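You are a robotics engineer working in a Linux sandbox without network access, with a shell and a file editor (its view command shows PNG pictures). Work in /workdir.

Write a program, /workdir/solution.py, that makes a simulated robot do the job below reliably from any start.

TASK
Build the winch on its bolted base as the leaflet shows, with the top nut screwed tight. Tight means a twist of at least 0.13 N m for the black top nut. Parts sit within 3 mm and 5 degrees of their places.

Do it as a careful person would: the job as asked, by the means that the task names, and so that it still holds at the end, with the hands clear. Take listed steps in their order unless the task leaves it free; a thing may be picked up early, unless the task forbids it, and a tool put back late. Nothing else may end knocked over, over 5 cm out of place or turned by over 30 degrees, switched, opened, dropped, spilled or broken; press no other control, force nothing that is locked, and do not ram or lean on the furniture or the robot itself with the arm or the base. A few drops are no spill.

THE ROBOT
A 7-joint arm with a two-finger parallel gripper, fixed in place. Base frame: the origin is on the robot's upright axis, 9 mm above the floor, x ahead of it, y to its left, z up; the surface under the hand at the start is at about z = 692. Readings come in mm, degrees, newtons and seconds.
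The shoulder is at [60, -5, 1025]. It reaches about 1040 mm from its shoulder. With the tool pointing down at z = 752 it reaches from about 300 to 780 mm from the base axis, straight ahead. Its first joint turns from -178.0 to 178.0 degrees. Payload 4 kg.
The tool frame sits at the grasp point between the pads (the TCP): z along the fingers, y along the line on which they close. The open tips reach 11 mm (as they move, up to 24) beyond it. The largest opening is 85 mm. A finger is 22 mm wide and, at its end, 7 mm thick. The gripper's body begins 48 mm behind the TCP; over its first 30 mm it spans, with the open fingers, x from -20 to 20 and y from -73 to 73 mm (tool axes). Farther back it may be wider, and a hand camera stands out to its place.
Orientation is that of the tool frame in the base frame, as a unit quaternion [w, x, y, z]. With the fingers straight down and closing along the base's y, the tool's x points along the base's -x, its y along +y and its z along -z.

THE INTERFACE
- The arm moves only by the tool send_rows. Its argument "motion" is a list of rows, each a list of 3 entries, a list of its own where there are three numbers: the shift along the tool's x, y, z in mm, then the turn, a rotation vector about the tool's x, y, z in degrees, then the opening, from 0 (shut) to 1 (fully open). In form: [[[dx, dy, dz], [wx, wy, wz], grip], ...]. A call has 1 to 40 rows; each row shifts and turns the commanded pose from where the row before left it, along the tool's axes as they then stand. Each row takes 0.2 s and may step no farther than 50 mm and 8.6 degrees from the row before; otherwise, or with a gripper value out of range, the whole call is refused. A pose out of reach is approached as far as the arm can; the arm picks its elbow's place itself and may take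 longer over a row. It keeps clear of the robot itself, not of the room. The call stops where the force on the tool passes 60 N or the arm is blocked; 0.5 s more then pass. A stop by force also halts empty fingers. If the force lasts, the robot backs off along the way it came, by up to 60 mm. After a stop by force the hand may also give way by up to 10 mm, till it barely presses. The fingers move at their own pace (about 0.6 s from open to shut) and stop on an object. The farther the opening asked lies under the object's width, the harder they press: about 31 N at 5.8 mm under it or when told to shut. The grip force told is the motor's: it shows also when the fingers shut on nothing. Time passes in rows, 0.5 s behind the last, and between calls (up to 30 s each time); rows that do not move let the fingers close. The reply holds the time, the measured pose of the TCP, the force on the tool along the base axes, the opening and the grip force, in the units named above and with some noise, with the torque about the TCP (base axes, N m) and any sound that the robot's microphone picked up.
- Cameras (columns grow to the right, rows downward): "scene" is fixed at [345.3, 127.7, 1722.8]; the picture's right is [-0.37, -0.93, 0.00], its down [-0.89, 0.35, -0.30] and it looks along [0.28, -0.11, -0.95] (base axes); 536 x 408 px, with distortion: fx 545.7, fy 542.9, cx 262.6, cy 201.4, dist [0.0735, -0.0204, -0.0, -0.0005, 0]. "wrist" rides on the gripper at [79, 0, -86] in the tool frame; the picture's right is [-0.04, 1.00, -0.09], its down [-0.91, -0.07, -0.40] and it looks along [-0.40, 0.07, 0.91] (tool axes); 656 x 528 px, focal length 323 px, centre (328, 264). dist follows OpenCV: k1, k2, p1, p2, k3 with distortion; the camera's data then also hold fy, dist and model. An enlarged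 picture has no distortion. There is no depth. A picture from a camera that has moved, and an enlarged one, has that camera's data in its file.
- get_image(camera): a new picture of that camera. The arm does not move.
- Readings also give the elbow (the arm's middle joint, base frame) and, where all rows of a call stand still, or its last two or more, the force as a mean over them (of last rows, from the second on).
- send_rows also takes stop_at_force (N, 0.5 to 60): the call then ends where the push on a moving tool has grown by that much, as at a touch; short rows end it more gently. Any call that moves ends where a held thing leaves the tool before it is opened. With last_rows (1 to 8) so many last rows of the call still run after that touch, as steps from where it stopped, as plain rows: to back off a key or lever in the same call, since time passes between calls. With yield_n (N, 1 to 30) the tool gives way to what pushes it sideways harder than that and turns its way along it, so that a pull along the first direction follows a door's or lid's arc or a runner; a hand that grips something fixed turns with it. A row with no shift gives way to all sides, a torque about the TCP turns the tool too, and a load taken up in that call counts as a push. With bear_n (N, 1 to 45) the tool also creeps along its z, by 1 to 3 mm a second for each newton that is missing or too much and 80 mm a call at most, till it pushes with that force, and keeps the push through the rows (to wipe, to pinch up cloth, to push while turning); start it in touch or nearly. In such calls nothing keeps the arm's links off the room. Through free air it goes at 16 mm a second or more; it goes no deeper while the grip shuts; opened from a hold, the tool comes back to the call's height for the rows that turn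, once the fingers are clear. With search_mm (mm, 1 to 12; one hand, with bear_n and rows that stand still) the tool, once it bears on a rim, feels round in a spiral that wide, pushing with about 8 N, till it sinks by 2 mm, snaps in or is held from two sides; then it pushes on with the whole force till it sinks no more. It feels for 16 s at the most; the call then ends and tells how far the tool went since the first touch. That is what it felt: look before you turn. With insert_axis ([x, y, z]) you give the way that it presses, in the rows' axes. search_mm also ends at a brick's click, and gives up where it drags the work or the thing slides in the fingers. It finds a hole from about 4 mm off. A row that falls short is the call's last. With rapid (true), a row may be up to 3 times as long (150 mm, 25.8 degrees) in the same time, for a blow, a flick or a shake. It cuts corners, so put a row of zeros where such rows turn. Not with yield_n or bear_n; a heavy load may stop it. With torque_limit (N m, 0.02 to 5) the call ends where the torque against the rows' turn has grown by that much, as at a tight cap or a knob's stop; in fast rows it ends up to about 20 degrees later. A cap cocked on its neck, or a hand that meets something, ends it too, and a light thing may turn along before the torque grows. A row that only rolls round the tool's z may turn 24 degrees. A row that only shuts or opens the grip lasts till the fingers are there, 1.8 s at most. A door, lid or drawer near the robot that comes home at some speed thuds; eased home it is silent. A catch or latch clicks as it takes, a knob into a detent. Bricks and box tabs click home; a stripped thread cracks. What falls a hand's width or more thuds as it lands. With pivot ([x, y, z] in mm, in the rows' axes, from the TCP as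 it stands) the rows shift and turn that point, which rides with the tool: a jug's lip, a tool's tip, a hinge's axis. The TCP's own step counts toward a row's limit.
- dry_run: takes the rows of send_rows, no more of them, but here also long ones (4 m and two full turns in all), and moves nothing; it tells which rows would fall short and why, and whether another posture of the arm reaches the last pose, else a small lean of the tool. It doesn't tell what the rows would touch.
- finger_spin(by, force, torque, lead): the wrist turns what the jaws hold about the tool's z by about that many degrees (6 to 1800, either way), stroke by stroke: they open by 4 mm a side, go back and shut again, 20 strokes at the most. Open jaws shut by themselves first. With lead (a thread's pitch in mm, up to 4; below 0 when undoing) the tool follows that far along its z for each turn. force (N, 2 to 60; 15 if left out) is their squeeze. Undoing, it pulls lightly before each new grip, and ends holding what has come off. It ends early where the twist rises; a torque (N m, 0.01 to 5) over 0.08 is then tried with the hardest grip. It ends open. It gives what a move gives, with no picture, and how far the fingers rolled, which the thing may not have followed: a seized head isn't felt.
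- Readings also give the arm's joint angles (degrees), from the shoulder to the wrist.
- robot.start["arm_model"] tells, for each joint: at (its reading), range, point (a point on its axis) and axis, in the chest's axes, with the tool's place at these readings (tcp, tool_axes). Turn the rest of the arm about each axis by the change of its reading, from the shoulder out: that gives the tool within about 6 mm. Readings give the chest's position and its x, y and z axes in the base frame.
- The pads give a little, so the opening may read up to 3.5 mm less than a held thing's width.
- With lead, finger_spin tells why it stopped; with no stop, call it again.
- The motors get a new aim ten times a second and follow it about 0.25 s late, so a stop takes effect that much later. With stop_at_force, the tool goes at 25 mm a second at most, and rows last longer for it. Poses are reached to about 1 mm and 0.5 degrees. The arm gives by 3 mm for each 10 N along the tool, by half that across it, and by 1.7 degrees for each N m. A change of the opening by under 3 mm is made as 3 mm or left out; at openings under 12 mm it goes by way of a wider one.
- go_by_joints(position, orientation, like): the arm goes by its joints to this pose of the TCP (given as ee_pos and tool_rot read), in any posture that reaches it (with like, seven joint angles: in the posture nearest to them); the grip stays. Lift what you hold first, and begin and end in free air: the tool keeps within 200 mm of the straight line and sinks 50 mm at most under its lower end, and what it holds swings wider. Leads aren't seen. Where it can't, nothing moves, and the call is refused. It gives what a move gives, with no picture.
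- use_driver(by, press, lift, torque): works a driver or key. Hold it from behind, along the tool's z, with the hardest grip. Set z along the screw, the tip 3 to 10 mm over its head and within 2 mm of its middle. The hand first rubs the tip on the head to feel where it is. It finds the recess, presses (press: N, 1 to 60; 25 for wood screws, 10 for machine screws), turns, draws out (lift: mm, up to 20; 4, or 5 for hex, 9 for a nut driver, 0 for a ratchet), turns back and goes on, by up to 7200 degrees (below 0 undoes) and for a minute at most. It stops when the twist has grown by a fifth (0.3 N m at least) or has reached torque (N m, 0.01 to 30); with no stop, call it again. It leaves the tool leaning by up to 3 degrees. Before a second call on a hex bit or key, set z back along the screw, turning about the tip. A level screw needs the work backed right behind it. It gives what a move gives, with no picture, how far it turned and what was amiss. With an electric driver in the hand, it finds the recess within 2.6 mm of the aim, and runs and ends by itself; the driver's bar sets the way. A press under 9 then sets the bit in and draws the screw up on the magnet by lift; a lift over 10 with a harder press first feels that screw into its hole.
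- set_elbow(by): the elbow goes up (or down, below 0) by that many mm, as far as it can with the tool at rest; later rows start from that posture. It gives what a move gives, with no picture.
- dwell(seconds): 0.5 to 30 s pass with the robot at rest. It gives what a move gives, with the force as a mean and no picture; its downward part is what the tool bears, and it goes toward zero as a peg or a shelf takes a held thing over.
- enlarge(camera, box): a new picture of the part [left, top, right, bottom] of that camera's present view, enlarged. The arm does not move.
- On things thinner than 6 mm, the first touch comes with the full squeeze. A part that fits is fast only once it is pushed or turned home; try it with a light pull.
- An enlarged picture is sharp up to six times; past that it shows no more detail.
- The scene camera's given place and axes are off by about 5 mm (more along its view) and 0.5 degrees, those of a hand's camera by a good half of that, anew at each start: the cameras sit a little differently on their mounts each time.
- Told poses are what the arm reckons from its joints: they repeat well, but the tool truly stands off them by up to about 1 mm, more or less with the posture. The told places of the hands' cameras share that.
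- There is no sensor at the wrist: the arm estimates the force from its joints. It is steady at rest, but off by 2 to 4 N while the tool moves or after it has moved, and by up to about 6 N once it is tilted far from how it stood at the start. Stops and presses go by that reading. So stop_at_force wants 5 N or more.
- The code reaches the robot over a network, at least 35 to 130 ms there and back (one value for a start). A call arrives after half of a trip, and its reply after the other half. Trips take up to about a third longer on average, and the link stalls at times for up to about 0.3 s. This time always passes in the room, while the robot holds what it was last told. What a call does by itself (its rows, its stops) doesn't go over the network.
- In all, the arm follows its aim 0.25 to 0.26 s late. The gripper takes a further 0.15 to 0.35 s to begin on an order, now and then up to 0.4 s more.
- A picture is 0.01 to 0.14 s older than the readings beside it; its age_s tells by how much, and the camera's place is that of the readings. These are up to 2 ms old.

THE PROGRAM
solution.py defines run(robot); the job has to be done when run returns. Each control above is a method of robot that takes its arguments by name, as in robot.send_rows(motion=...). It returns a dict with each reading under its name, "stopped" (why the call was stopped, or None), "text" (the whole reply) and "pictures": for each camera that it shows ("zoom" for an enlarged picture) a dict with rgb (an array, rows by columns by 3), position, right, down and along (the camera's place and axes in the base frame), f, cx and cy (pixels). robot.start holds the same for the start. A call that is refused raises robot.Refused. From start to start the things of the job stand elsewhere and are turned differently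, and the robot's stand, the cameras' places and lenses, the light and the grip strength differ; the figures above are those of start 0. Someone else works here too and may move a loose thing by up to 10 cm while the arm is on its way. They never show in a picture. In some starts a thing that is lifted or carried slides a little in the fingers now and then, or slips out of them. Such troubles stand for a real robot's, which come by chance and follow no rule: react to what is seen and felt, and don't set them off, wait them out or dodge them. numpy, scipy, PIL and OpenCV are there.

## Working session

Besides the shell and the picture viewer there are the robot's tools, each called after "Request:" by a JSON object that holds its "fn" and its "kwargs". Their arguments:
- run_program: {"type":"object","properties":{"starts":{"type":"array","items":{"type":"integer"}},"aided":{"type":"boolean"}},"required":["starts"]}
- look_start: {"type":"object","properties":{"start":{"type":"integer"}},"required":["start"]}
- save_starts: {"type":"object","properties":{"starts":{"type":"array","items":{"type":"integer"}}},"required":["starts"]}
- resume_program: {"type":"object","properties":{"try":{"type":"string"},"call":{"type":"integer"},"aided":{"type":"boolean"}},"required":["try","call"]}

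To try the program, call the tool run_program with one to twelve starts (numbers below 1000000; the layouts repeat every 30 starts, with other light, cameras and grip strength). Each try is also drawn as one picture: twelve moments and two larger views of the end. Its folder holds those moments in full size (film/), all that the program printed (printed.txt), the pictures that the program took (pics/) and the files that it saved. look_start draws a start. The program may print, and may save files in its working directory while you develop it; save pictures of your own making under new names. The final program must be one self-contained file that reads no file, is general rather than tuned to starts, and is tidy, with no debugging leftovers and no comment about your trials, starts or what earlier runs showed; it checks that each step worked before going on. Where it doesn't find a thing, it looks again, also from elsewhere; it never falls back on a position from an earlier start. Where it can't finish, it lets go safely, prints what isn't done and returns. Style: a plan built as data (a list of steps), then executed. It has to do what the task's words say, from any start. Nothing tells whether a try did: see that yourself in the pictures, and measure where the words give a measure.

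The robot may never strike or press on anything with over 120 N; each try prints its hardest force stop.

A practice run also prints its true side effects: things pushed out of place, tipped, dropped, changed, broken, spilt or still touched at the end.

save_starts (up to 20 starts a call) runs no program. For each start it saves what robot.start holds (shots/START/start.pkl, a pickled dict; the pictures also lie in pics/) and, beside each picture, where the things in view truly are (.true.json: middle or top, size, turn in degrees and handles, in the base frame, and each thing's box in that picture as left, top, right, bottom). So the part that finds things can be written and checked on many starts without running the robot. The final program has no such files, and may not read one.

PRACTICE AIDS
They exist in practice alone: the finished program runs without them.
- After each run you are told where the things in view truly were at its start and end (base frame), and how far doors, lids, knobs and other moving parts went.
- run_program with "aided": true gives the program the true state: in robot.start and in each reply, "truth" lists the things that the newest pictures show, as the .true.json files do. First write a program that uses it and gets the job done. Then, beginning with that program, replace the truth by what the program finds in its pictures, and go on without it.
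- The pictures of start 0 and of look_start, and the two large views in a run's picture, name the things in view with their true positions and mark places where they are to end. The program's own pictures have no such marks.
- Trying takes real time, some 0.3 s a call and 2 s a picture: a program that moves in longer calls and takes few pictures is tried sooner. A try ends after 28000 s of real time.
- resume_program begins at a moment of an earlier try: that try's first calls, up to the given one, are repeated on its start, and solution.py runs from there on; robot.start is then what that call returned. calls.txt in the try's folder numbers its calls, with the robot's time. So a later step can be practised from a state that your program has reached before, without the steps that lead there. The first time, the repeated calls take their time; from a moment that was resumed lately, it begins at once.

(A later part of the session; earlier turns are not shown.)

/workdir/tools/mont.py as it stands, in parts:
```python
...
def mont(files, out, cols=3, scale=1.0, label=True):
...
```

View /workdir/start0/pics/000_scene.png

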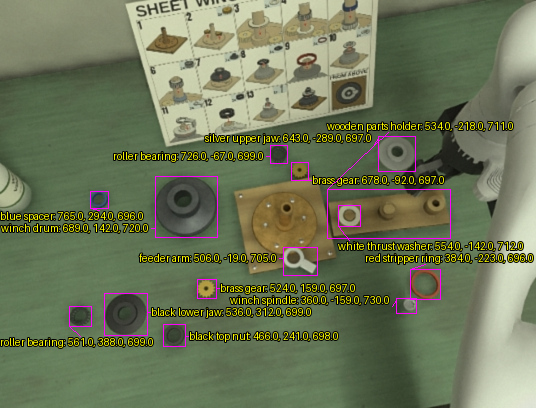

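View /workdir/start0/pics/000_wrist.png

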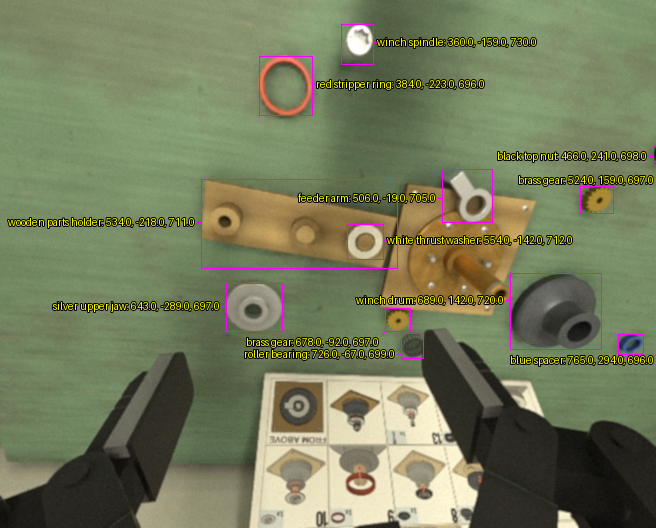

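```bash
cd /workdir && for s in 0 1 2 3 5 7 8 9 10 11; do echo "== $s"; grep -v '^ *$' runs/012_start$s/printed.txt | cut -c1-200; done; ls runs/012_start0 runs/012_start0/pics | head -70; cat tools/fit0.py tools/mont.py tools/truths.py
```

```text
== 0
centre [654.79958076   5.67826224 662.5       ] 0.5469583180523079
None
None [-22.3, 6.8, -25.6, 100.8, 3.2, 73.2, -3.6]
None [-21.2, 9.7, -25.2, 107.4, 4.7, 64.1, -5.2] [0.3 0.2 0. ] True
None [-41.2, 8.4, -7.3, 107.9, 1.1, 64.0, -0.9] [-0.4 -0.7  0.3] True
None [-33.9, 24.8, -12.1, 86.5, 6.2, 59.2, -4.7] [-0.8 -0.9 -0.3] True
None [-13.8, 25.8, -21.4, 86.1, 11.7, 60.1, -9.4] [-0.6 -1.3  0.2] True
None [8.2, 26.9, -28.3, 86.0, 15.8, 60.8, -12.5] [-1.2 -0.7  0.1] True
None [4.6, 10.7, -36.0, 107.5, 7.1, 64.1, -7.8] [-0.5  0.  -0.1] True
real 34 s, cpu 1 s 
== 1
centre [ 156.36969447 -500.52792733  750.7       ] -79.10185346865245
None
None [-75.1, 3.3, 4.7, 87.5, -0.3, 89.2, 0.7]
None [-74.7, 4.0, 5.0, 96.0, -0.4, 80.0, 0.7] [ 0.2  0.5 -0.4] True
None [-91.9, 3.8, 24.5, 96.5, -1.7, 80.1, 2.6] [-0.4  0.7 -0.1] True
None [-93.9, 21.7, 17.6, 74.6, -7.5, 74.9, 5.8] [-0.3 -0.4 -0.5] True
None [-74.5, 21.1, 7.0, 74.7, -2.6, 74.3, 2.2] [0.1 1.3 0. ] True
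None [-55.8, 21.5, -4.2, 74.2, 2.0, 74.4, -1.3] [-0.4  0.5  0.1] True
None [-51.0, 4.3, -7.2, 95.6, 0.5, 80.1, -0.4] [0.1 0.3 0.2] True
real 34 s, cpu 1 s 
== 2
centre [550.635657   322.94466379 747.        ] 33.35358667372174
None
None [32.4, 3.8, -0.9, 87.8, 0.1, 88.8, -0.2]
None [32.0, 4.5, -1.2, 96.1, 0.1, 79.7, 0.3] [0.2 0.1 0.1] True
None [12.0, 3.9, 15.3, 96.8, -1.0, 79.4, 1.7] [-0.5 -1.2 -0.2] True
None [14.6, 21.5, 11.3, 75.0, -4.8, 74.0, 3.9] [ 0.5  0.4 -0.1] True
None [35.3, 21.3, 2.8, 75.1, -0.8, 73.7, 0.8] [-0.7 -0.5  0.4] True
None [54.2, 21.7, -7.9, 74.7, 3.7, 73.8, -2.6] [-0.1 -0.8  0.7] True
None [56.1, 4.5, -13.2, 96.1, 1.2, 79.5, -1.1] [-0.  -1.4  1.2] True
real 40 s, cpu 1 s 
== 3
centre [619.42163904 121.93756906 786.9       ] 12.296472967061522
None
None [13.2, 3.7, 1.1, 80.5, -0.1, 95.9, 0.4]
None [12.9, 3.7, 0.9, 89.6, -0.1, 86.8, 0.4] [ 0.1  0.2 -0.4] True
None [-6.3, 3.2, 17.9, 90.3, -1.1, 86.7, 1.7] [0.3 0.5 0.2] True
None [-4.6, 21.5, 14.7, 67.9, -6.0, 81.6, 4.5] [ 0.5  0.5 -0.5] True
None [14.6, 21.3, 4.2, 67.8, -1.9, 81.3, 1.7] [ 0.2 -1.1 -0.1] True
None [34.6, 21.4, -6.0, 67.7, 2.8, 81.3, -2.1] [-0.9 -1.   0.4] True
None [37.1, 3.9, -11.1, 89.3, 1.0, 86.9, -1.0] [-0.3 -0.3  1.1] True
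real 36 s, cpu 1 s 
== 5
centre [687.90703488 165.5423739  630.8       ] 14.769475519177533
None
None [-7.4, 8.2, -24.9, 105.3, 3.6, 67.2, -4.0]
None [-6.3, 11.8, -24.4, 111.5, 5.6, 57.9, -6.0] [ 0.  -0.5  0.2] True
None [-26.9, 10.5, -7.4, 111.9, 1.6, 57.8, -1.7] [-0.  -0.6  0.5] True
None [-19.2, 26.7, -11.8, 89.7, 7.1, 54.4, -5.8] [-0.1 -0.2 -0.8] True
None [2.4, 27.4, -18.9, 89.6, 11.8, 54.9, -9.5] [-0.5  0.3  0.1] True
None [22.4, 28.5, -28.0, 89.8, 17.1, 55.4, -13.8] [-1.9  0.   0.5] True
None [20.8, 12.7, -34.5, 111.6, 8.6, 58.0, -9.5] [-1.6 -0.8  0.5] True
real 36 s, cpu 1 s 
== 7
centre [629.79767762 164.62302521 761.6       ] 16.11479246881022
None
None [22.7, 3.4, 7.3, 85.5, -0.4, 91.2, 0.7]
None [22.4, 3.9, 7.0, 94.1, -0.5, 82.2, 0.7] [0.4 0.1 0. ] True
None [2.4, 3.7, 23.6, 94.6, -1.6, 82.2, 2.5] [-0.4 -0.8 -0.4] True
None [2.5, 21.8, 19.8, 72.6, -8.4, 77.2, 6.7] [ 0.3 -0.3  0. ] True
None [23.3, 21.2, 11.4, 72.8, -4.5, 76.4, 3.6] [ 0.  -1.3  0.1] True
None [42.1, 21.2, 0.3, 72.5, -0.2, 76.6, 0.3] [-0.9 -1.2  0.2] True
None [46.2, 3.9, -5.2, 94.1, 0.5, 81.9, -0.2] [-0.2 -0.2  0. ] True
real 38 s, cpu 1 s 
== 8
centre [640.25550916 237.1861709  802.9       ] 22.23285879183056
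None
None [19.7, 4.1, -2.5, 77.1, 0.1, 98.8, -0.1]
None [19.4, 3.7, -2.7, 86.8, 0.1, 89.6, -0.1] [ 0.4  0.3 -0.1] True
None [0.0, 3.3, 14.2, 87.2, -0.8, 89.9, 1.3] [-0.8 -0.9  0.1] True
None [4.3, 21.3, 13.5, 65.3, -5.6, 84.1, 4.3] [ 0.  -0.5  0.1] True
None [24.2, 21.1, 3.0, 65.1, -0.9, 83.9, 0.7] [-1.1  0.1  0.1] True
None [43.7, 21.3, -7.4, 65.2, 3.2, 83.5, -2.0] [-1.  -0.5 -0.1] True
None [45.8, 3.6, -12.3, 86.9, 0.8, 89.4, -0.7] [-1.3 -1.1  0. ] True
real 37 s, cpu 1 s 
== 9
centre [574.36246198  67.42903918 702.9       ] 7.4684564683577666
None
None [-1.9, 4.3, -9.8, 95.2, 0.6, 80.4, -0.4]
None [-1.7, 6.1, -9.9, 102.7, 1.0, 71.2, -0.8] [-0.   0.1  0. ] True
None [-20.9, 5.5, 7.5, 103.1, -0.8, 71.3, 1.3] [0.3 0.3 0.7] True
None [-17.6, 22.9, 1.4, 80.9, -0.6, 66.6, 0.5] [ 1.3  0.9 -0.9] True
None [1.9, 22.8, -7.8, 81.2, 3.4, 66.3, -2.5] [-0.7 -1.   0.3] True
None [22.5, 23.5, -16.7, 81.2, 8.3, 66.5, -6.5] [-1.6 -1.  -0.2] True
None [22.9, 6.7, -21.7, 102.4, 2.5, 71.4, -2.6] [-1.2 -0.1  0.3] True
real 35 s, cpu 1 s 
== 10
centre [ 547.3569407  -102.67156334  784.4       ] -11.896549548005403
None
None [-4.4, 3.6, 8.5, 81.1, -0.6, 95.5, 1.0]
None [-4.5, 3.6, 8.3, 90.3, -0.6, 86.4, 1.0] [ 0.2  0.2 -0.4] True
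None [-23.5, 3.2, 25.6, 90.8, -1.3, 86.4, 2.3] [-0.9 -0.3  0.2] True
None [-23.7, 21.8, 22.8, 68.7, -9.2, 81.3, 7.0] [ 0.3 -0.3 -0.1] True
None [-4.3, 21.1, 12.5, 68.9, -5.3, 80.6, 4.1] [-0.4 -0.2 -0.3] True
None [15.3, 21.0, 2.1, 68.8, -0.8, 80.2, 0.6] [-0.6 -0.4  0. ] True
None [20.4, 3.6, -3.0, 90.2, 0.4, 86.3, 0.0] [-1.  -0.4  0.4] True
real 40 s, cpu 1 s 
== 11
centre [589.75101449 218.89971014 838.1       ] 22.45102285877918
None
None [19.8, 5.0, -2.9, 69.6, 0.3, 105.3, 0.2]
None [19.4, 3.8, -3.1, 80.3, 0.2, 95.9, 0.2] [-0.1 -0.1 -0.3] True
None [-0.4, 3.5, 14.0, 80.5, -1.0, 96.3, 1.6] [-1.  -1.4  0.1] True
None [3.9, 21.9, 13.5, 58.0, -5.9, 90.7, 4.2] [-0.1 -0.3 -0.7] True
None [24.3, 21.7, 3.3, 57.8, -1.3, 90.5, 1.1] [-1.6  0.6  0.7] True
None [44.7, 22.3, -6.5, 57.0, 2.9, 91.0, -1.6] [-0.3 -0.4  0.3] True
None [46.9, 4.0, -11.4, 80.1, 0.8, 96.0, -0.5] [-0.9 -1.  -0.2] True
real 38 s, cpu 1 s 
runs/012_start0:
calls.txt
film
film.png
log.pkl
pics
printed.txt
solution.py

runs/012_start0/pics:
000_scene.json
000_scene.png
000_wrist.json
000_wrist.png
005_zoom.json
005_zoom.png
006_zoom.json
006_zoom.png
007_zoom.json
007_zoom.png
008_zoom.json
008_zoom.png
010_zoom.json
010_zoom.png
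011_zoom.json
011_zoom.png
012_zoom.json
012_zoom.png
013_zoom.json
013_zoom.png
016_zoom.json
016_zoom.png
017_zoom.json
017_zoom.png
018_zoom.json
018_zoom.png
019_zoom.json
019_zoom.png
021_zoom.json
021_zoom.png
022_zoom.json
022_zoom.png
023_zoom.json
023_zoom.png
024_zoom.json
024_zoom.png
027_zoom.json
027_zoom.png
028_zoom.json
028_zoom.png
029_zoom.json
029_zoom.png
030_zoom.json
030_zoom.png
032_zoom.json
032_zoom.png
033_zoom.json
033_zoom.png
034_zoom.json
034_zoom.png
035_zoom.json
035_zoom.png
import numpy as np, cv2, pickle
from scipy.spatial.transform import Rotation as Rot
from scipy.optimize import least_squares
class View:
    def __init__(s,pic):
        s.pic=pic; s.img=cv2.GaussianBlur(np.sqrt(pic['rgb'].astype(np.float32)),(0,0),1.0)
        M=np.array([pic['right'],pic['down'],pic['along']]).T; s.R0=Rot.from_matrix(M).as_matrix(); s.p0=np.array(pic['position'],float)
        s.f0=pic['f']; s.c=np.array([pic['cx'],pic['cy']]); s.set(np.zeros(9))
    def set(s,m):
        s.R=s.R0@Rot.from_rotvec(m[3:6],degrees=True).as_matrix(); s.p=s.p0+s.R0@m[:3]; s.f=s.f0*(1+m[6]/100); s.o=m[7:9]
    def proj(s,P):
        c=(P-s.p)@s.R; return c[...,:2]/c[...,2:]*s.f+s.c+s.o
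    def hit(s,uv,z):
        d=s.R@np.r_[(np.array(uv)-s.c-s.o)/s.f,1]; return s.p+d*(z-s.p[2])/d[2]
    def rect(s,c,half,n=600):
        g=np.linspace(-half,half,n); X,Y=np.meshgrid(g,g); P=np.stack([c[0]+X,c[1]-Y,0*X+c[2]],-1)
        uv=s.proj(P).astype(np.float32); return cv2.remap(s.pic['rgb'],uv[...,0],uv[...,1],cv2.INTER_CUBIC)
def circ(c,r,n=72):
    a=np.arange(n)*2*np.pi/n; return np.array(c)+r*np.stack([np.cos(a),np.sin(a),0*a],1)
def edges(v,P,wmm):
    uv=v.proj(P); t=np.roll(uv,-1,0)-np.roll(uv,1,0); n=np.stack([t[:,1],-t[:,0]],1); n/=np.linalg.norm(n,axis=1)[:,None]
    w=max(2.5,wmm*v.f/np.linalg.norm(P[0]-v.p)); s=np.arange(-w-1,w+1.01,0.5)
    Q=(uv[:,None]+n[:,None]*s[None,:,None]).astype(np.float32)
    pr=cv2.remap(v.img,Q[...,0],Q[...,1],cv2.INTER_CUBIC); g=np.linalg.norm(pr[:,2:]-pr[:,:-2],axis=2); s=s[1:-1]
    k=g.argmax(1); i=np.arange(len(k)); ok=(k>0)&(k<len(s)-1)&(Q.min((1,2))>2)&(Q[...,0].max(1)<653)&(Q[...,1].max(1)<525)&(g.max(1)>0.12)
    k=np.clip(k,1,len(s)-2); a,b,c=g[i,k-1],g[i,k],g[i,k+1]; d=s[k]+0.25*(a-c)/np.minimum(a-2*b+c,-1e-6)
    return ok,(uv+n*d[:,None])[ok],n[ok]
import sys, cv2, numpy as np
def mont(files, out, cols=3, scale=1.0, label=True):
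    ims=[]
    for f in files:
        im=cv2.imread(f) if isinstance(f,str) else f
        if scale!=1: im=cv2.resize(im,None,fx=scale,fy=scale,interpolation=cv2.INTER_AREA if scale<1 else cv2.INTER_CUBIC)
        im=im.copy()
        if label and isinstance(f,str): cv2.putText(im,'/'.join(f.split('/')[-3::2])[:-4],(3,12),0,0.4,(0,255,255),1)
        ims.append(im)
    h=max(i.shape[0] for i in ims); w=max(i.shape[1] for i in ims)
    rows=(len(ims)+cols-1)//cols
    M=np.zeros((rows*h,cols*w,3),np.uint8)
    for k,i in enumerate(ims):
        r,c=divmod(k,cols); M[r*h:r*h+i.shape[0],c*w:c*w+i.shape[1]]=i
    cv2.imwrite(out,M)
if __name__=='__main__':
    mont(sys.argv[4:],sys.argv[1],int(sys.argv[2]),float(sys.argv[3]))
import json,pickle,sys
for s in range(12):
    th={}
    for c in ('scene','wrist'):
        for t in json.load(open(f'shots/{s}/pics/000_{c}.true.json'))['things']:
            th[(t['name'],tuple(t['centre']))]=t
    st=pickle.load(open(f'shots/{s}/start.pkl','rb'))
    w=st['pictures']['wrist']; sc=st['pictures']['scene']
    print('==',s,st['ee_pos'],st['tool_rot'],st['joint angles'],'wrist',w['position'],w['along'],w['f'],w['rgb'].shape,w.get('dist'),'scene',sc['position'],sc['f'],sc['rgb'].shape)
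    for k,t in sorted(th.items()):
        if s<3 or t['name'] in ('feeder arm','winch drum','winch spindle') or t['tilt'] or 'vin' in t['name'] or 'bottle' in t['name']:
            print('   ',t['name'],t['centre'],t['size'],t['yaw'],t['tilt'],t['foot_top_z'],{k:v for k,v in t.items() if k not in('name','centre','size','yaw','tilt','foot_top_z','box')} or '')
```

```bash
cd /workdir && python3 -c "
import pickle
l=pickle.load(open('runs/012_start0/log.pkl','rb'))
for i,(n,k,r) in enumerate(l[:9]):
    print(i,n,list(k.keys()),list(r.keys()))
print(l[4][2]['text'])
print(l[4][2]['pictures'])
print(l[0][2]['pictures'])
for t in l[0][2]['truth']: print(t)
"
```

```text
0 start [] ['stopped', 'text', 't', 'ee_pos', 'tool_rot', 'contact_force', 'moment', 'finger_gap', 'finger_force', 'joint angles', 'elbow', 'chest position', 'chest axes', 'truth', 'pictures', 'arm_model']
1 send_rows ['motion'] ['stopped', 'text', 't', 'ee_pos', 'tool_rot', 'contact_force', 'moment', 'finger_gap', 'finger_force', 'joint angles', 'elbow', "joints allow a turn about the tool's z of", 'chest position', 'chest axes', 'truth', 'pictures']
2 go_by_joints ['position', 'orientation', 'like'] ['stopped', 'text', 't', 'ee_pos', 'tool_rot', 'contact_force', 'moment', 'finger_gap', 'finger_force', 'joint angles', 'elbow', 'chest position', 'chest axes', 'truth', 'pictures']
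3 send_rows ['motion'] ['stopped', 'text', 't', 'ee_pos', 'tool_rot', 'contact_force', 'moment', 'finger_gap', 'finger_force', 'joint angles', 'elbow', "joints allow a turn about the tool's z of", 'chest position', 'chest axes', 'truth', 'pictures']
4 enlarge ['camera', 'box'] ['stopped', 'text', '2.00 times; it has an f, cx and cy of its own', 'truth', 'pictures']
5 enlarge ['camera', 'box'] ['stopped', 'text', '2.00 times; it has an f, cx and cy of its own', 'truth', 'pictures']
6 enlarge ['camera', 'box'] ['stopped', 'text', '2.00 times; it has an f, cx and cy of its own', 'truth', 'pictures']
7 enlarge ['camera', 'box'] ['stopped', 'text', '2.00 times; it has an f, cx and cy of its own', 'truth', 'pictures']
8 send_rows ['motion'] ['stopped', 'text', 't', 'ee_pos', 'tool_rot', 'contact_force', 'moment', 'finger_gap', 'finger_force', 'joint angles', 'elbow', "joints allow a turn about the tool's z of", 'chest position', 'chest axes', 'truth', 'pictures']
2.00 times; it has an f, cx and cy of its own
{'zoom': {'position': array([ 480.3,    4.5, 1078.6]), 'right': array([-0.028 , -0.9953,  0.0926]), 'down': array([-0.9128,  0.0633,  0.4037]), 'along': array([-0.4076, -0.0733, -0.9102]), 'f': 645.7, 'cx': 656.0, 'cy': 528.0, 'age_s': 0.043}}
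{'scene': {'position': array([ 345.3,  127.7, 1722.8]), 'right': array([-0.3668, -0.9303,  0.    ]), 'down': array([-0.8876,  0.35  , -0.2993]), 'along': array([ 0.2785, -0.1098, -0.9541]), 'f': 545.7, 'cx': 262.6, 'cy': 201.4, 'fy': 542.9, 'dist': array([ 0.0735, -0.0204, -0.    , -0.0005,  0.    ]), 'model': 'radial', 'age_s': 0.016}, 'wrist': {'position': array([ 418.6, -216.4, 1079. ]), 'right': array([0.0371, 0.9952, 0.0909]), 'down': array([ 0.9145, -0.0704,  0.3984]), 'along': array([ 0.4029,  0.0684, -0.9127]), 'f': 322.9, 'cx': 328.0, 'cy': 264.0, 'age_s': 0.017}}
{'name': 'brass gear', 'centre': [678.0, -92.0, 697.0], 'size': [33.0, 32.0, 11.0], 'yaw': -173.0, 'tilt': 0, 'foot_top_z': [692.0, 703.0]}
{'name': 'brass gear', 'centre': [524.0, 159.0, 697.0], 'size': [33.0, 32.0, 11.0], 'yaw': -1.0, 'tilt': 0, 'foot_top_z': [692.0, 703.0]}
{'name': 'white thrust washer', 'centre': [554.0, -142.0, 712.0], 'size': [43.0, 43.0, 4.0], 'yaw': -91.0, 'tilt': 0, 'foot_top_z': [710.0, 714.0]}
{'name': 'roller bearing', 'centre': [726.0, -67.0, 699.0], 'size': [33.0, 33.0, 15.0], 'yaw': 82.0, 'tilt': 0, 'foot_top_z': [692.0, 707.0]}
{'name': 'roller bearing', 'centre': [561.0, 388.0, 699.0], 'size': [33.0, 33.0, 15.0], 'yaw': 167.0, 'tilt': 0, 'foot_top_z': [692.0, 707.0]}
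{'name': 'blue spacer', 'centre': [765.0, 294.0, 696.0], 'size': [32.0, 32.0, 9.0], 'yaw': -45.0, 'tilt': 0, 'foot_top_z': [692.0, 701.0]}
{'name': 'winch drum', 'centre': [689.0, 142.0, 720.0], 'size': [120.0, 120.0, 56.0], 'yaw': 3.0, 'tilt': 0, 'foot_top_z': [692.0, 748.0]}
{'name': 'black lower jaw', 'centre': [536.0, 312.0, 699.0], 'size': [75.0, 75.0, 14.0], 'yaw': 111.0, 'tilt': 0, 'foot_top_z': [692.0, 705.0]}
{'name': 'red stripper ring', 'centre': [384.0, -223.0, 696.0], 'size': [53.0, 53.0, 8.0], 'yaw': 85.0, 'tilt': 0, 'foot_top_z': [692.0, 700.0]}
{'name': 'silver upper jaw', 'centre': [643.0, -289.0, 697.0], 'size': [75.0, 75.0, 11.0], 'yaw': 12.0, 'tilt': 0, 'foot_top_z': [692.0, 703.0]}
{'name': 'feeder arm', 'centre': [506.0, -19.0, 705.0], 'size': [65.0, 39.0, 26.0], 'yaw': -142.0, 'tilt': 0, 'foot_top_z': [692.0, 718.0]}
{'name': 'winch spindle', 'centre': [360.0, -159.0, 730.0], 'size': [22.0, 22.0, 77.0], 'yaw': -106.0, 'tilt': 0, 'foot_top_z': [692.0, 769.0]}
{'name': 'black top nut', 'centre': [466.0, 241.0, 698.0], 'size': [37.0, 37.0, 12.0], 'yaw': -80.0, 'tilt': 0, 'foot_top_z': [692.0, 704.0]}
{'name': 'wooden parts holder', 'centre': [534.0, -218.0, 711.0], 'size': [226.0, 69.0, 39.0], 'yaw': -105.0, 'tilt': 0, 'foot_top_z': [692.0, 731.0]}
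```

```bash
cd /workdir && cat runs/012_start0/calls.txt | head -20; cat runs/012_start0/pics/005_zoom.json; echo; cat runs/012_start0/pics/016_zoom.json; python3 -c "
import pickle
l=pickle.load(open('runs/012_start0/log.pkl','rb'))
print(len(l)); print([(i,n[:4]) for i,(n,k,r) in enumerate(l)])
print(l[3][2]['text'])
print(l[3][2][\"joints allow a turn about the tool's z of\"])
"; ls runs/012_start0/pics/*.png
```

```text
1 1.0 s send_rows
2 8.7 s go_by_joints
3 9.7 s send_rows
4 9.8 s enlarge
5 9.9 s enlarge
6 10.0 s enlarge
7 10.1 s enlarge
8 12.0 s send_rows
9 12.1 s enlarge
10 12.2 s enlarge
11 12.3 s enlarge
12 12.4 s enlarge
13 14.8 s send_rows
14 14.9 s enlarge
15 15.0 s enlarge
16 15.2 s enlarge
17 15.3 s enlarge
18 17.9 s send_rows
19 18.0 s enlarge
20 18.1 s enlarge
{"position": [480.3, 4.5, 1078.6], "right": [-0.028, -0.9953, 0.0926], "down": [-0.9128, 0.0633, 0.4037], "along": [-0.4076, -0.0733, -0.9102], "f": 645.7, "cx": 656.0, "cy": 528.0, "age_s": 0.043}
{"position": [585.8, -251.5, 1091.2], "right": [-0.473, -0.8772, 0.0815], "down": [-0.8468, 0.4782, 0.2331], "along": [-0.2435, 0.0412, -0.9691], "f": 645.7, "cx": 656.0, "cy": 528.0, "age_s": 0.028}33
[(0, 'star'), (1, 'send'), (2, 'go_b'), (3, 'send'), (4, 'enla'), (5, 'enla'), (6, 'enla'), (7, 'enla'), (8, 'send'), (9, 'enla'), (10, 'enla'), (11, 'enla'), (12, 'enla'), (13, 'send'), (14, 'enla'), (15, 'enla'), (16, 'enla'), (17, 'enla'), (18, 'send'), (19, 'enla'), (20, 'enla'), (21, 'enla'), (22, 'enla'), (23, 'send'), (24, 'enla'), (25, 'enla'), (26, 'enla'), (27, 'enla'), (28, 'send'), (29, 'enla'), (30, 'enla'), (31, 'enla'), (32, 'enla')]
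t: 9.7
ee_pos: [400.3, 3.4, 992.5]
tool_rot: [0.002, 1.0, 0.004, -0.003]
contact_force: [0.3, -0.4, -0.6]
moment: [0.21, 0.08, -0.01]
finger_gap: 85.1
finger_force: 0.0
joint angles: [-21.2, 9.7, -25.2, 107.4, 4.7, 64.1, -5.2]
elbow: [120.9, -30.1, 1440.0]
joints allow a turn about the tool's z of: [170.0, -250.0]
chest position: [-0.1, 0.1, 1024.8]
chest axes: [[1.0, 0.0, 0.0], [0.0, 1.0, 0.0], [0.0, 0.0, 1.0]]
[170.0, -250.0]
runs/012_start0/pics/000_scene.png
runs/012_start0/pics/000_wrist.png
runs/012_start0/pics/005_zoom.png
runs/012_start0/pics/006_zoom.png
runs/012_start0/pics/007_zoom.png
runs/012_start0/pics/008_zoom.png
runs/012_start0/pics/010_zoom.png
runs/012_start0/pics/011_zoom.png
runs/012_start0/pics/012_zoom.png
runs/012_start0/pics/013_zoom.png
runs/012_start0/pics/016_zoom.png
runs/012_start0/pics/017_zoom.png
runs/012_start0/pics/018_zoom.png
runs/012_start0/pics/019_zoom.png
runs/012_start0/pics/021_zoom.png
runs/012_start0/pics/022_zoom.png
runs/012_start0/pics/023_zoom.png
runs/012_start0/pics/024_zoom.png
runs/012_start0/pics/027_zoom.png
runs/012_start0/pics/028_zoom.png
runs/012_start0/pics/029_zoom.png
runs/012_start0/pics/030_zoom.png
runs/012_start0/pics/032_zoom.png
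runs/012_start0/pics/033_zoom.png
runs/012_start0/pics/034_zoom.png
runs/012_start0/pics/035_zoom.png
```

```bash
cd /workdir && cat > tools/load.py <<'EOF'
"""offline: load a run's log with pictures attached (matched by order)"""
import pickle, glob, cv2, numpy as np, os, json
def load(run, upto=None):
    log=pickle.load(open(f'{run}/log.pkl','rb'))
    files={c:sorted(glob.glob(f'{run}/pics/*_{c}.png'),key=lambda f:int(os.path.basename(f).split('_')[0])) for c in ('zoom','wrist','scene')}
    for i,(n,k,r) in enumerate(log):
        if isinstance(r,str): continue
        for c,p in r.get('pictures',{}).items():
            p['file']=files[c].pop(0) if files[c] else None
    return log
def rgb(p):
    q=dict(p); q['rgb']=cv2.imread(p['file'])[...,::-1].copy(); return q
def stitched(log):
    out=[]; z=[(k,r) for n,k,r in log if n=='enlarge']
    for i in range(0,len(z),4):
        t=[rgb(r['pictures']['zoom']) for k,r in z[i:i+4]]
        q=dict(t[0]); q['rgb']=np.vstack([np.hstack([t[0]['rgb'],t[1]['rgb']]),np.hstack([t[2]['rgb'],t[3]['rgb']])]); out.append(q)
    return out
def truths(log):
    th={}
    for n,k,r in log:
        if isinstance(r,str): continue
        for t in r.get('truth',[]): th[(t['name'],tuple(t['centre']))]=t
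    return list(th.values())
EOF
python3 -c "
import sys; sys.path.insert(0,'tools')
from load import *; from mont import mont
l=load('runs/012_start0'); s=stitched(l)
mont([p['rgb'][...,::-1].copy() for p in s],'tmp/a.png',3,0.48)
l=load('runs/012_start10'); s=stitched(l)
mont([p['rgb'][...,::-1].copy() for p in s],'tmp/b.png',3,0.48)
for i,(n,k,r) in enumerate(l):
    print(i,[(t['name'][:7],t['centre']) for t in r['truth'] if 'bottle' in t['name']],end='; ')
"
```

```text
0 []; 1 []; 2 []; 3 []; 4 []; 5 []; 6 []; 7 []; 8 []; 9 []; 10 []; 11 []; 12 []; 13 []; 14 []; 15 []; 16 []; 17 []; 18 []; 19 []; 20 []; 21 []; 22 []; 23 []; 24 []; 25 []; 26 [('bottle ', [356.0, 412.0, 917.0])]; 27 []; 28 []; 29 [('bottle ', [356.0, 412.0, 917.0]), ('vinegar', [356.0, 412.0, 828.0])]; 30 []; 31 []; 32 []; 
```

View /workdir/tmp/a.png

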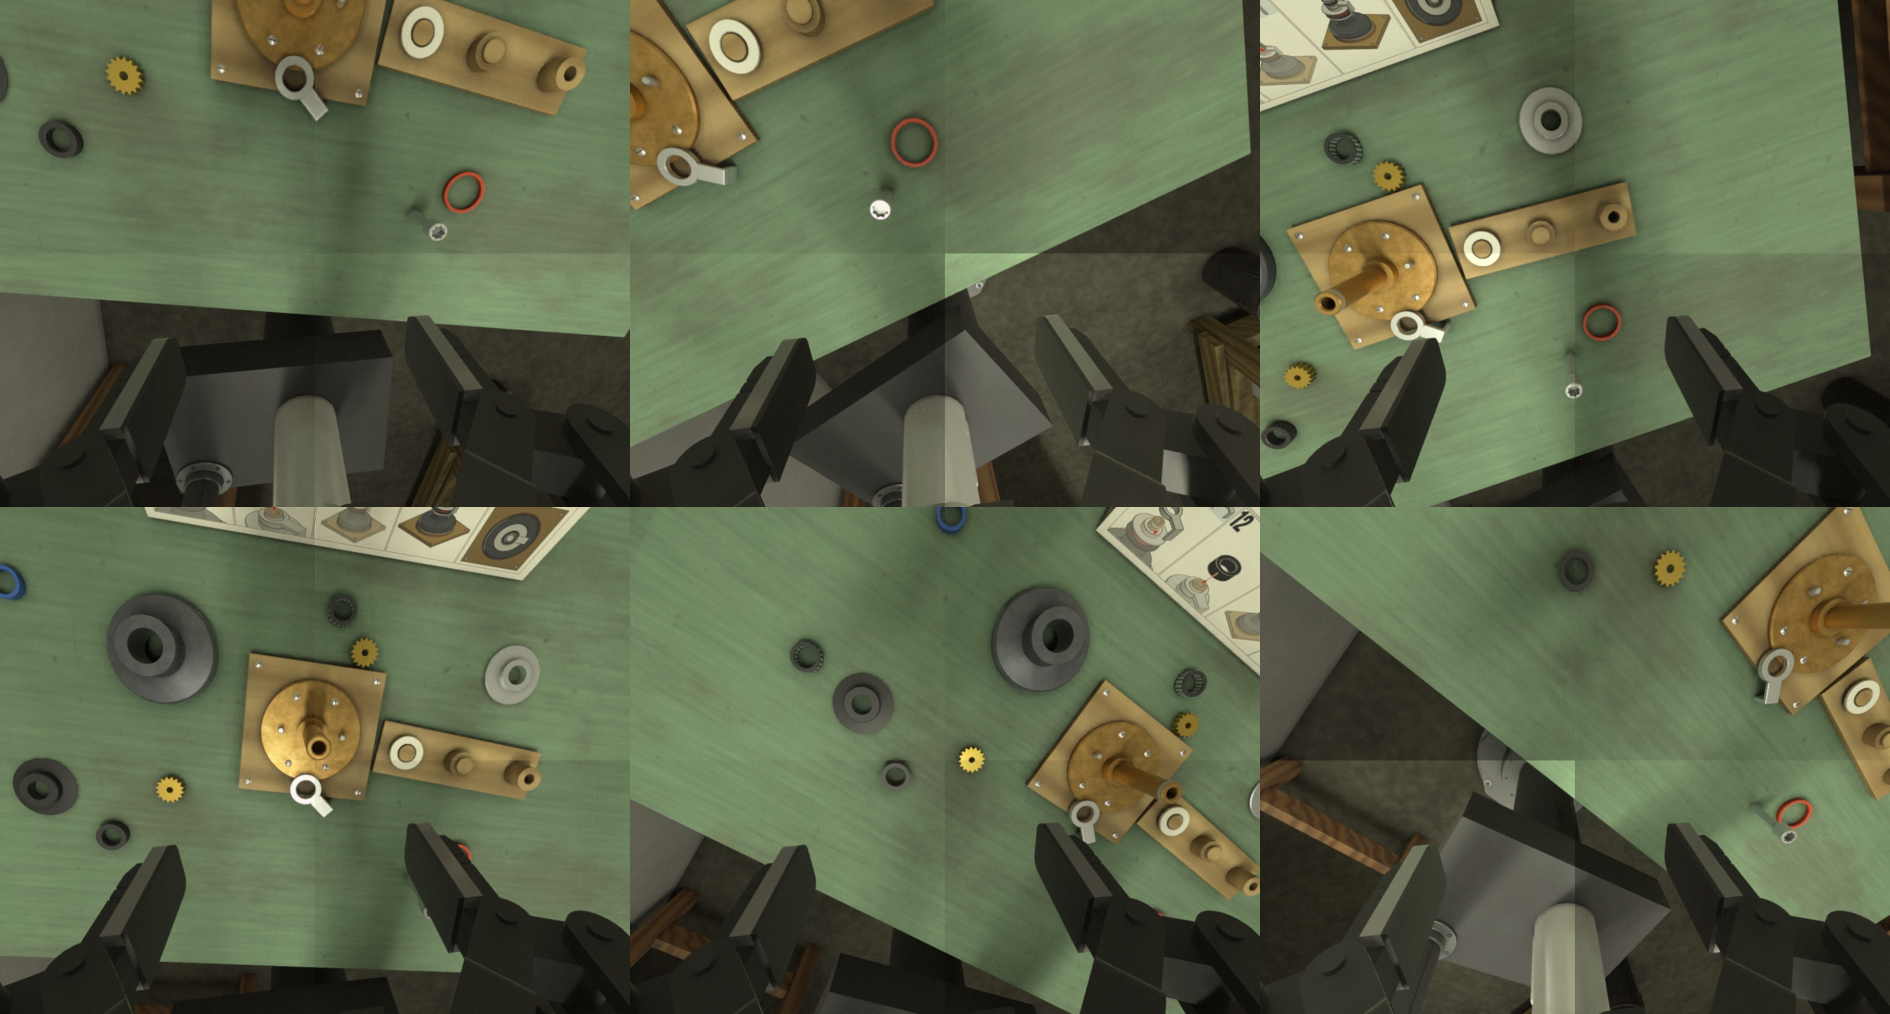

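View /workdir/tmp/b.png

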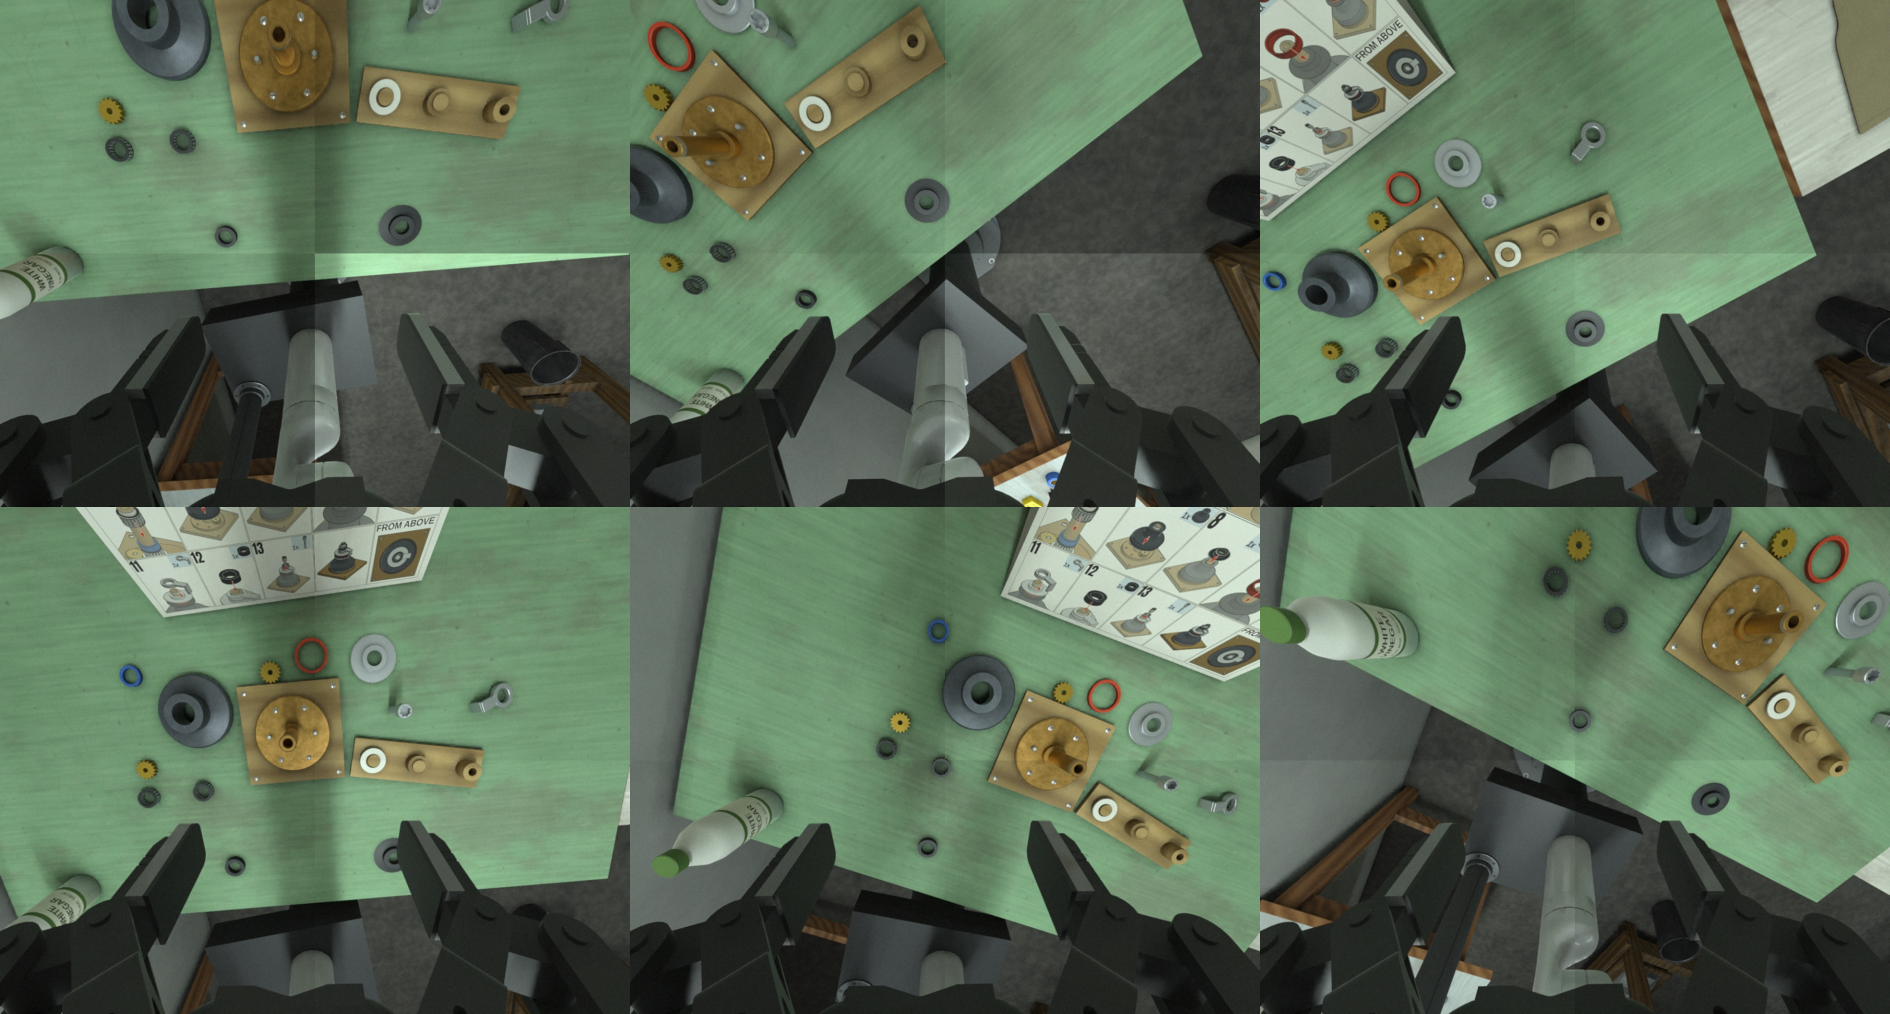

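```bash
cd /workdir; python3 tools/mont.py tmp/a.png 2 1.0 shots/10/pics/000_scene.png runs/012_start10/pics/000_scene.png; python3 -c "
import json
for c in ('scene','wrist'):
  for t in json.load(open(f'shots/10/pics/000_{c}.true.json'))['things']:
    if 'bottle' in t['name']: print(c,t)
"
```

```text
scene {'name': 'bottle cap', 'centre': [405.0, -7.0, 917.0], 'size': [31.0, 31.0, 15.0], 'yaw': -21.0, 'tilt': 0, 'foot_top_z': [909.0, 924.0], 'box': [299, 222, 318, 243]}
scene {'name': 'vinegar bottle', 'centre': [405.0, -7.0, 828.0], 'size': [65.0, 63.0, 189.0], 'yaw': -21.0, 'tilt': 0, 'foot_top_z': [733.0, 923.0], 'box': [285, 235, 325, 307]}
wrist {'name': 'bottle cap', 'centre': [405.0, -7.0, 917.0], 'size': [31.0, 31.0, 15.0], 'yaw': -21.0, 'tilt': 0, 'foot_top_z': [909.0, 924.0], 'box': [478, 209, 516, 241]}
wrist {'name': 'vinegar bottle', 'centre': [405.0, -7.0, 828.0], 'size': [65.0, 63.0, 189.0], 'yaw': -21.0, 'tilt': 0, 'foot_top_z': [733.0, 923.0], 'box': [414, 176, 503, 240]}
```

View /workdir/tmp/a.png

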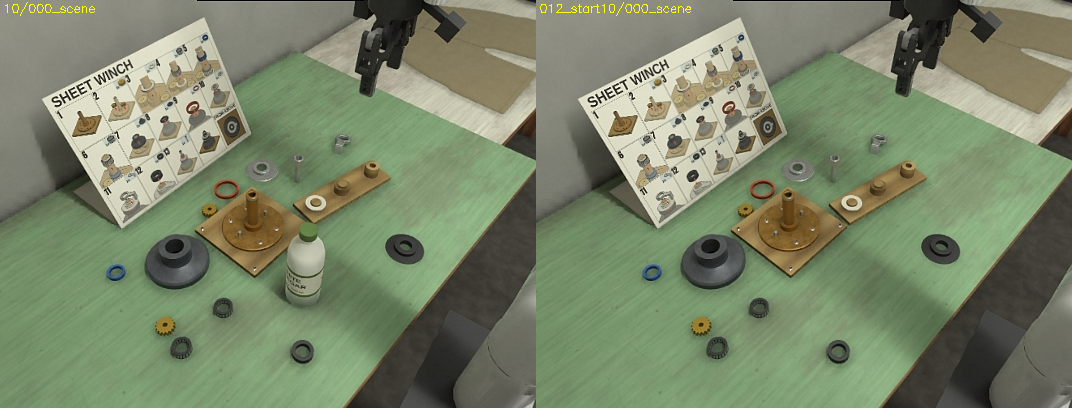

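```bash
cd /workdir
cat > tmp/c1.py <<'EOF'
import sys; sys.path.insert(0,'tools')
from load import *
top={'brass gear':(10,11.6),'white thrust washer':(17,22.2),'roller bearing':(14.5,15.4),'blue spacer':(14.2,9.2),'winch drum':(23,56.2),'black lower jaw':(16,13.8),'red stripper ring':(24.5,8.2),'silver upper jaw':(16,11.3),'winch spindle':(8.5,77.2),'black top nut':(15.5,12.2)}
def tint(c):
    l=np.log(np.asarray(c,float)+8); return np.array([l[0]-l[1],l[2]-l[1],l.mean()])
for s in (0,1,2,3,5,7,8,9,10,11):
    l=load(f'runs/012_start{s}'); th=truths(l); d=[t for t in th if t['name']=='winch drum'][0]
    sx,sz,z0=d['size'][0]/120,d['size'][2]/56,d['foot_top_z'][0]
    ps=[rgb(r['pictures']['zoom']) for n,k,r in l if n=='enlarge']; res={}; tb=[]
    for t in th:
        if t['name'] not in top: continue
        r,z=top[t['name']]; a=np.arange(24)*np.pi/12
        for p in ps:
            def samp(r,z):
                P=np.stack([t['centre'][0]+r*np.cos(a),t['centre'][1]+r*np.sin(a),z+0*a],1)-p['position']
                u=P@p['right']/(P@p['along'])*p['f']+p['cx']; v=P@p['down']/(P@p['along'])*p['f']+p['cy']
                if u.min()<0 or v.min()<0 or u.max()>655 or v.max()>527 or p['cy']<100: return None
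                return p['rgb'][v.astype(int),u.astype(int)]
            c=samp(r*sx,t['foot_top_z'][1])
            if c is None: continue
            T=tint(np.median(p['rgb'].reshape(-1,3),0)); tb.append(T); ts=np.array([tint(x) for x in c]); k=np.argsort(-np.abs(ts-T).sum(1))[:12]
            q=np.median(ts[k],0); q[2]-=T[2]; res.setdefault(t['name'],[]).append(q)
    print(s,'table',np.median(tb,0).round(2),' '.join('%s%s'%(k.split()[-1][:4]+k[0],(np.median(v,0)*100).round().astype(int).tolist()) for k,v in sorted(res.items())))
EOF
python3 tmp/c1.py; cat src/exp2.py | head -60; ls runs/009_start0 runs/010_start0 runs/011_start0 | head -30
```

```text
0 table [-0.11 -0.32  4.67] jawb[1, -11, -34] nutb[-5, -21, -106] gearb[16, -84, 4] ringr[65, -35, -26] bearr[-1, -14, -67] jaws[0, -14, 23] washw[0, -19, 70] drumw[-2, -9, -18] spinw[0, -9, 56]
1 table [-0.19 -0.15  4.6 ] jawb[-4, 2, -60] nutb[-10, -4, -82] spacb[-28, 28, -31] gearb[6, -77, -2] ringr[46, -37, -31] bearr[-11, -6, -59] jaws[-5, 0, 39] washw[-4, -7, 59] drumw[-7, 5, -27] spinw[-6, 1, 7]
2 table [-0.27 -0.21  4.6 ] jawb[-13, -4, -79] nutb[-15, -5, -43] spacb[-51, 13, -57] gearb[11, -69, -14] ringr[79, -3, -81] bearr[-17, -9, -75] jaws[-12, -8, -8] drumw[-16, -1, -54] spinw[-15, -7, -11]
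3 table [-0.06 -0.13  4.79] jawb[3, 0, -52] nutb[5, -1, -16] spacb[-28, 35, 9] gearb[28, -85, -3] ringr[112, -10, -28] bearr[4, -1, -50] jaws[4, -4, 34] washw[6, -9, 75] drumw[2, 1, -36] spinw[1, -1, 60]
5 table [-0.08 -0.19  4.64] jawb[10, 3, -56] nutb[9, 3, -56] spacb[-19, 43, -7] gearb[25, -69, -3] ringr[87, -27, -13] bearr[8, 2, -39] jaws[9, 2, 34] washw[10, -4, 60] drumw[7, 6, -34] spinw[8, 0, 24]
7 table [-0.16 -0.2   4.56] jawb[-3, -7, -110] nutb[-4, -9, -78] spacb[-29, 38, -54] gearb[12, -85, -21] ringr[73, -55, -47] bearr[-7, -12, -59] jaws[-3, -6, 68] washw[-1, -12, 64] drumw[-7, -4, -93] spinw[-3, -7, 0]
8 table [ 0.08 -0.25  4.79] jawb[15, -10, -85] nutb[12, -15, -68] spacb[-10, 22, -42] gearb[28, -64, -16] ringr[53, -33, -59] bearr[12, -17, -70] jaws[14, -8, 4] washw[14, -13, 45] drumw[13, -5, -50]
9 table [-0.07 -0.24  4.82] jawb[3, -11, -49] nutb[1, -12, -50] spacb[-21, 24, -25] gearb[16, -80, -6] ringr[57, -36, -31] bearr[0, -15, -53] jaws[3, -13, 34] washw[4, -18, 56] drumw[1, -9, -7] spinw[2, -12, 42]
10 table [-0.21 -0.26  4.79] jawb[-8, 0, -29] nutb[-9, -2, -39] spacb[-50, 46, -68] gearb[11, -92, -26] ringr[79, -36, -73] bearr[-13, -6, -69] jaws[-8, -3, 22] washw[-7, -8, 59] drumw[-11, 2, -33] spinw[-9, -1, 21]
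11 table [-0.08 -0.24  4.79] jawb[2, -7, -75] nutb[2, -5, -57] spacb[-47, 36, -25] gearb[24, -73, -1] ringr[100, -11, -30] bearr[0, -10, -72] jaws[3, -6, 11] washw[3, -11, 50] drumw[0, -1, -45] spinw[1, -5, 33]
def tip(g): return 24.3-57.15+np.sqrt(57.15**2-(g/2-5.2)**2)
TZ=692.; C=np.array([585.7,-22.27]); UP=np.array([0,0,1.])
def pick(a,name,xy,z0,zlow,w,yaw,tilt,sq=8,d=4):
    "z0 part bottom, zlow lowest pad corner"
    R=down(yaw,tilt); h=down(yaw)[:,0]
    corner=np.array([-11*np.sign(tilt),0,tip(w)]); dd=d*np.sign(tilt)
    p=np.r_[xy,zlow]-h*dd-R@corner
    print('--- pick',name)
    a.jump(np.r_[p[:2],900],R,v=False); a.jaw(min(85,w+12),v=False); a.go(p+UP*25,v=False); a.go(p,stop_at_force=10); a.jaw(w-sq)
    a.held=a.R.T@(np.r_[xy,z0]-a.p); a.held[1]=0; a.tilt=tilt; a.w=w
    a.go(p+UP*30,step=10); a.shot(name,a.p+a.R@a.held,w*.8); a.go(np.r_[p[:2],900],v=False)
def place(a,name,xy,ztop,zseat,yaw,F=10):
    R=down(yaw,a.tilt); at=lambda z:np.r_[xy,z]-R@a.held
    print('--- place',name)
    a.jump(np.r_[at(0)[:2],900],R,v=False); a.go(at(ztop+8)); a.shot(name+' hover',np.r_[xy,ztop+5],max(25,a.w*.7))
    a.go(at(zseat-2),step=3,stop_at_force=F); print('bottom at',(a.p+a.R@a.held-[*xy,TZ]).round(1),'seat',zseat-TZ)
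    a.still(); a.shot(name+' down',a.p+a.R@a.held,max(35,a.w*.7))
def release(a,name):
    c=a.p+a.R@a.held
    a.jaw(min(85,a.w+10)); a.go(a.cp+UP*30,step=10,v=False); a.go(np.r_[a.cp[:2],900],v=False); 
def side(a,name,z):
    a.jump(np.r_[C+[-20,0],880],down(0,-20),v=False); a.shot(name+' after',np.r_[C,TZ+z],55)
runs/009_start0:
calls.txt
film
film.png
pics
printed.txt
shots.pkl
solution.py

runs/010_start0:
calls.txt
film
film.png
pics
printed.txt
shots.pkl
solution.py

runs/011_start0:
calls.txt
film
film.png
pics
printed.txt
solution.py
```

```bash
cd /workdir && python3 tools/mont.py tmp/a.png 4 0.85 $(for s in 0 1 2 3 4 5 6 7 8 9 10 11; do echo shots/$s/pics/000_scene.png; done)
```

```text
(no output)
```

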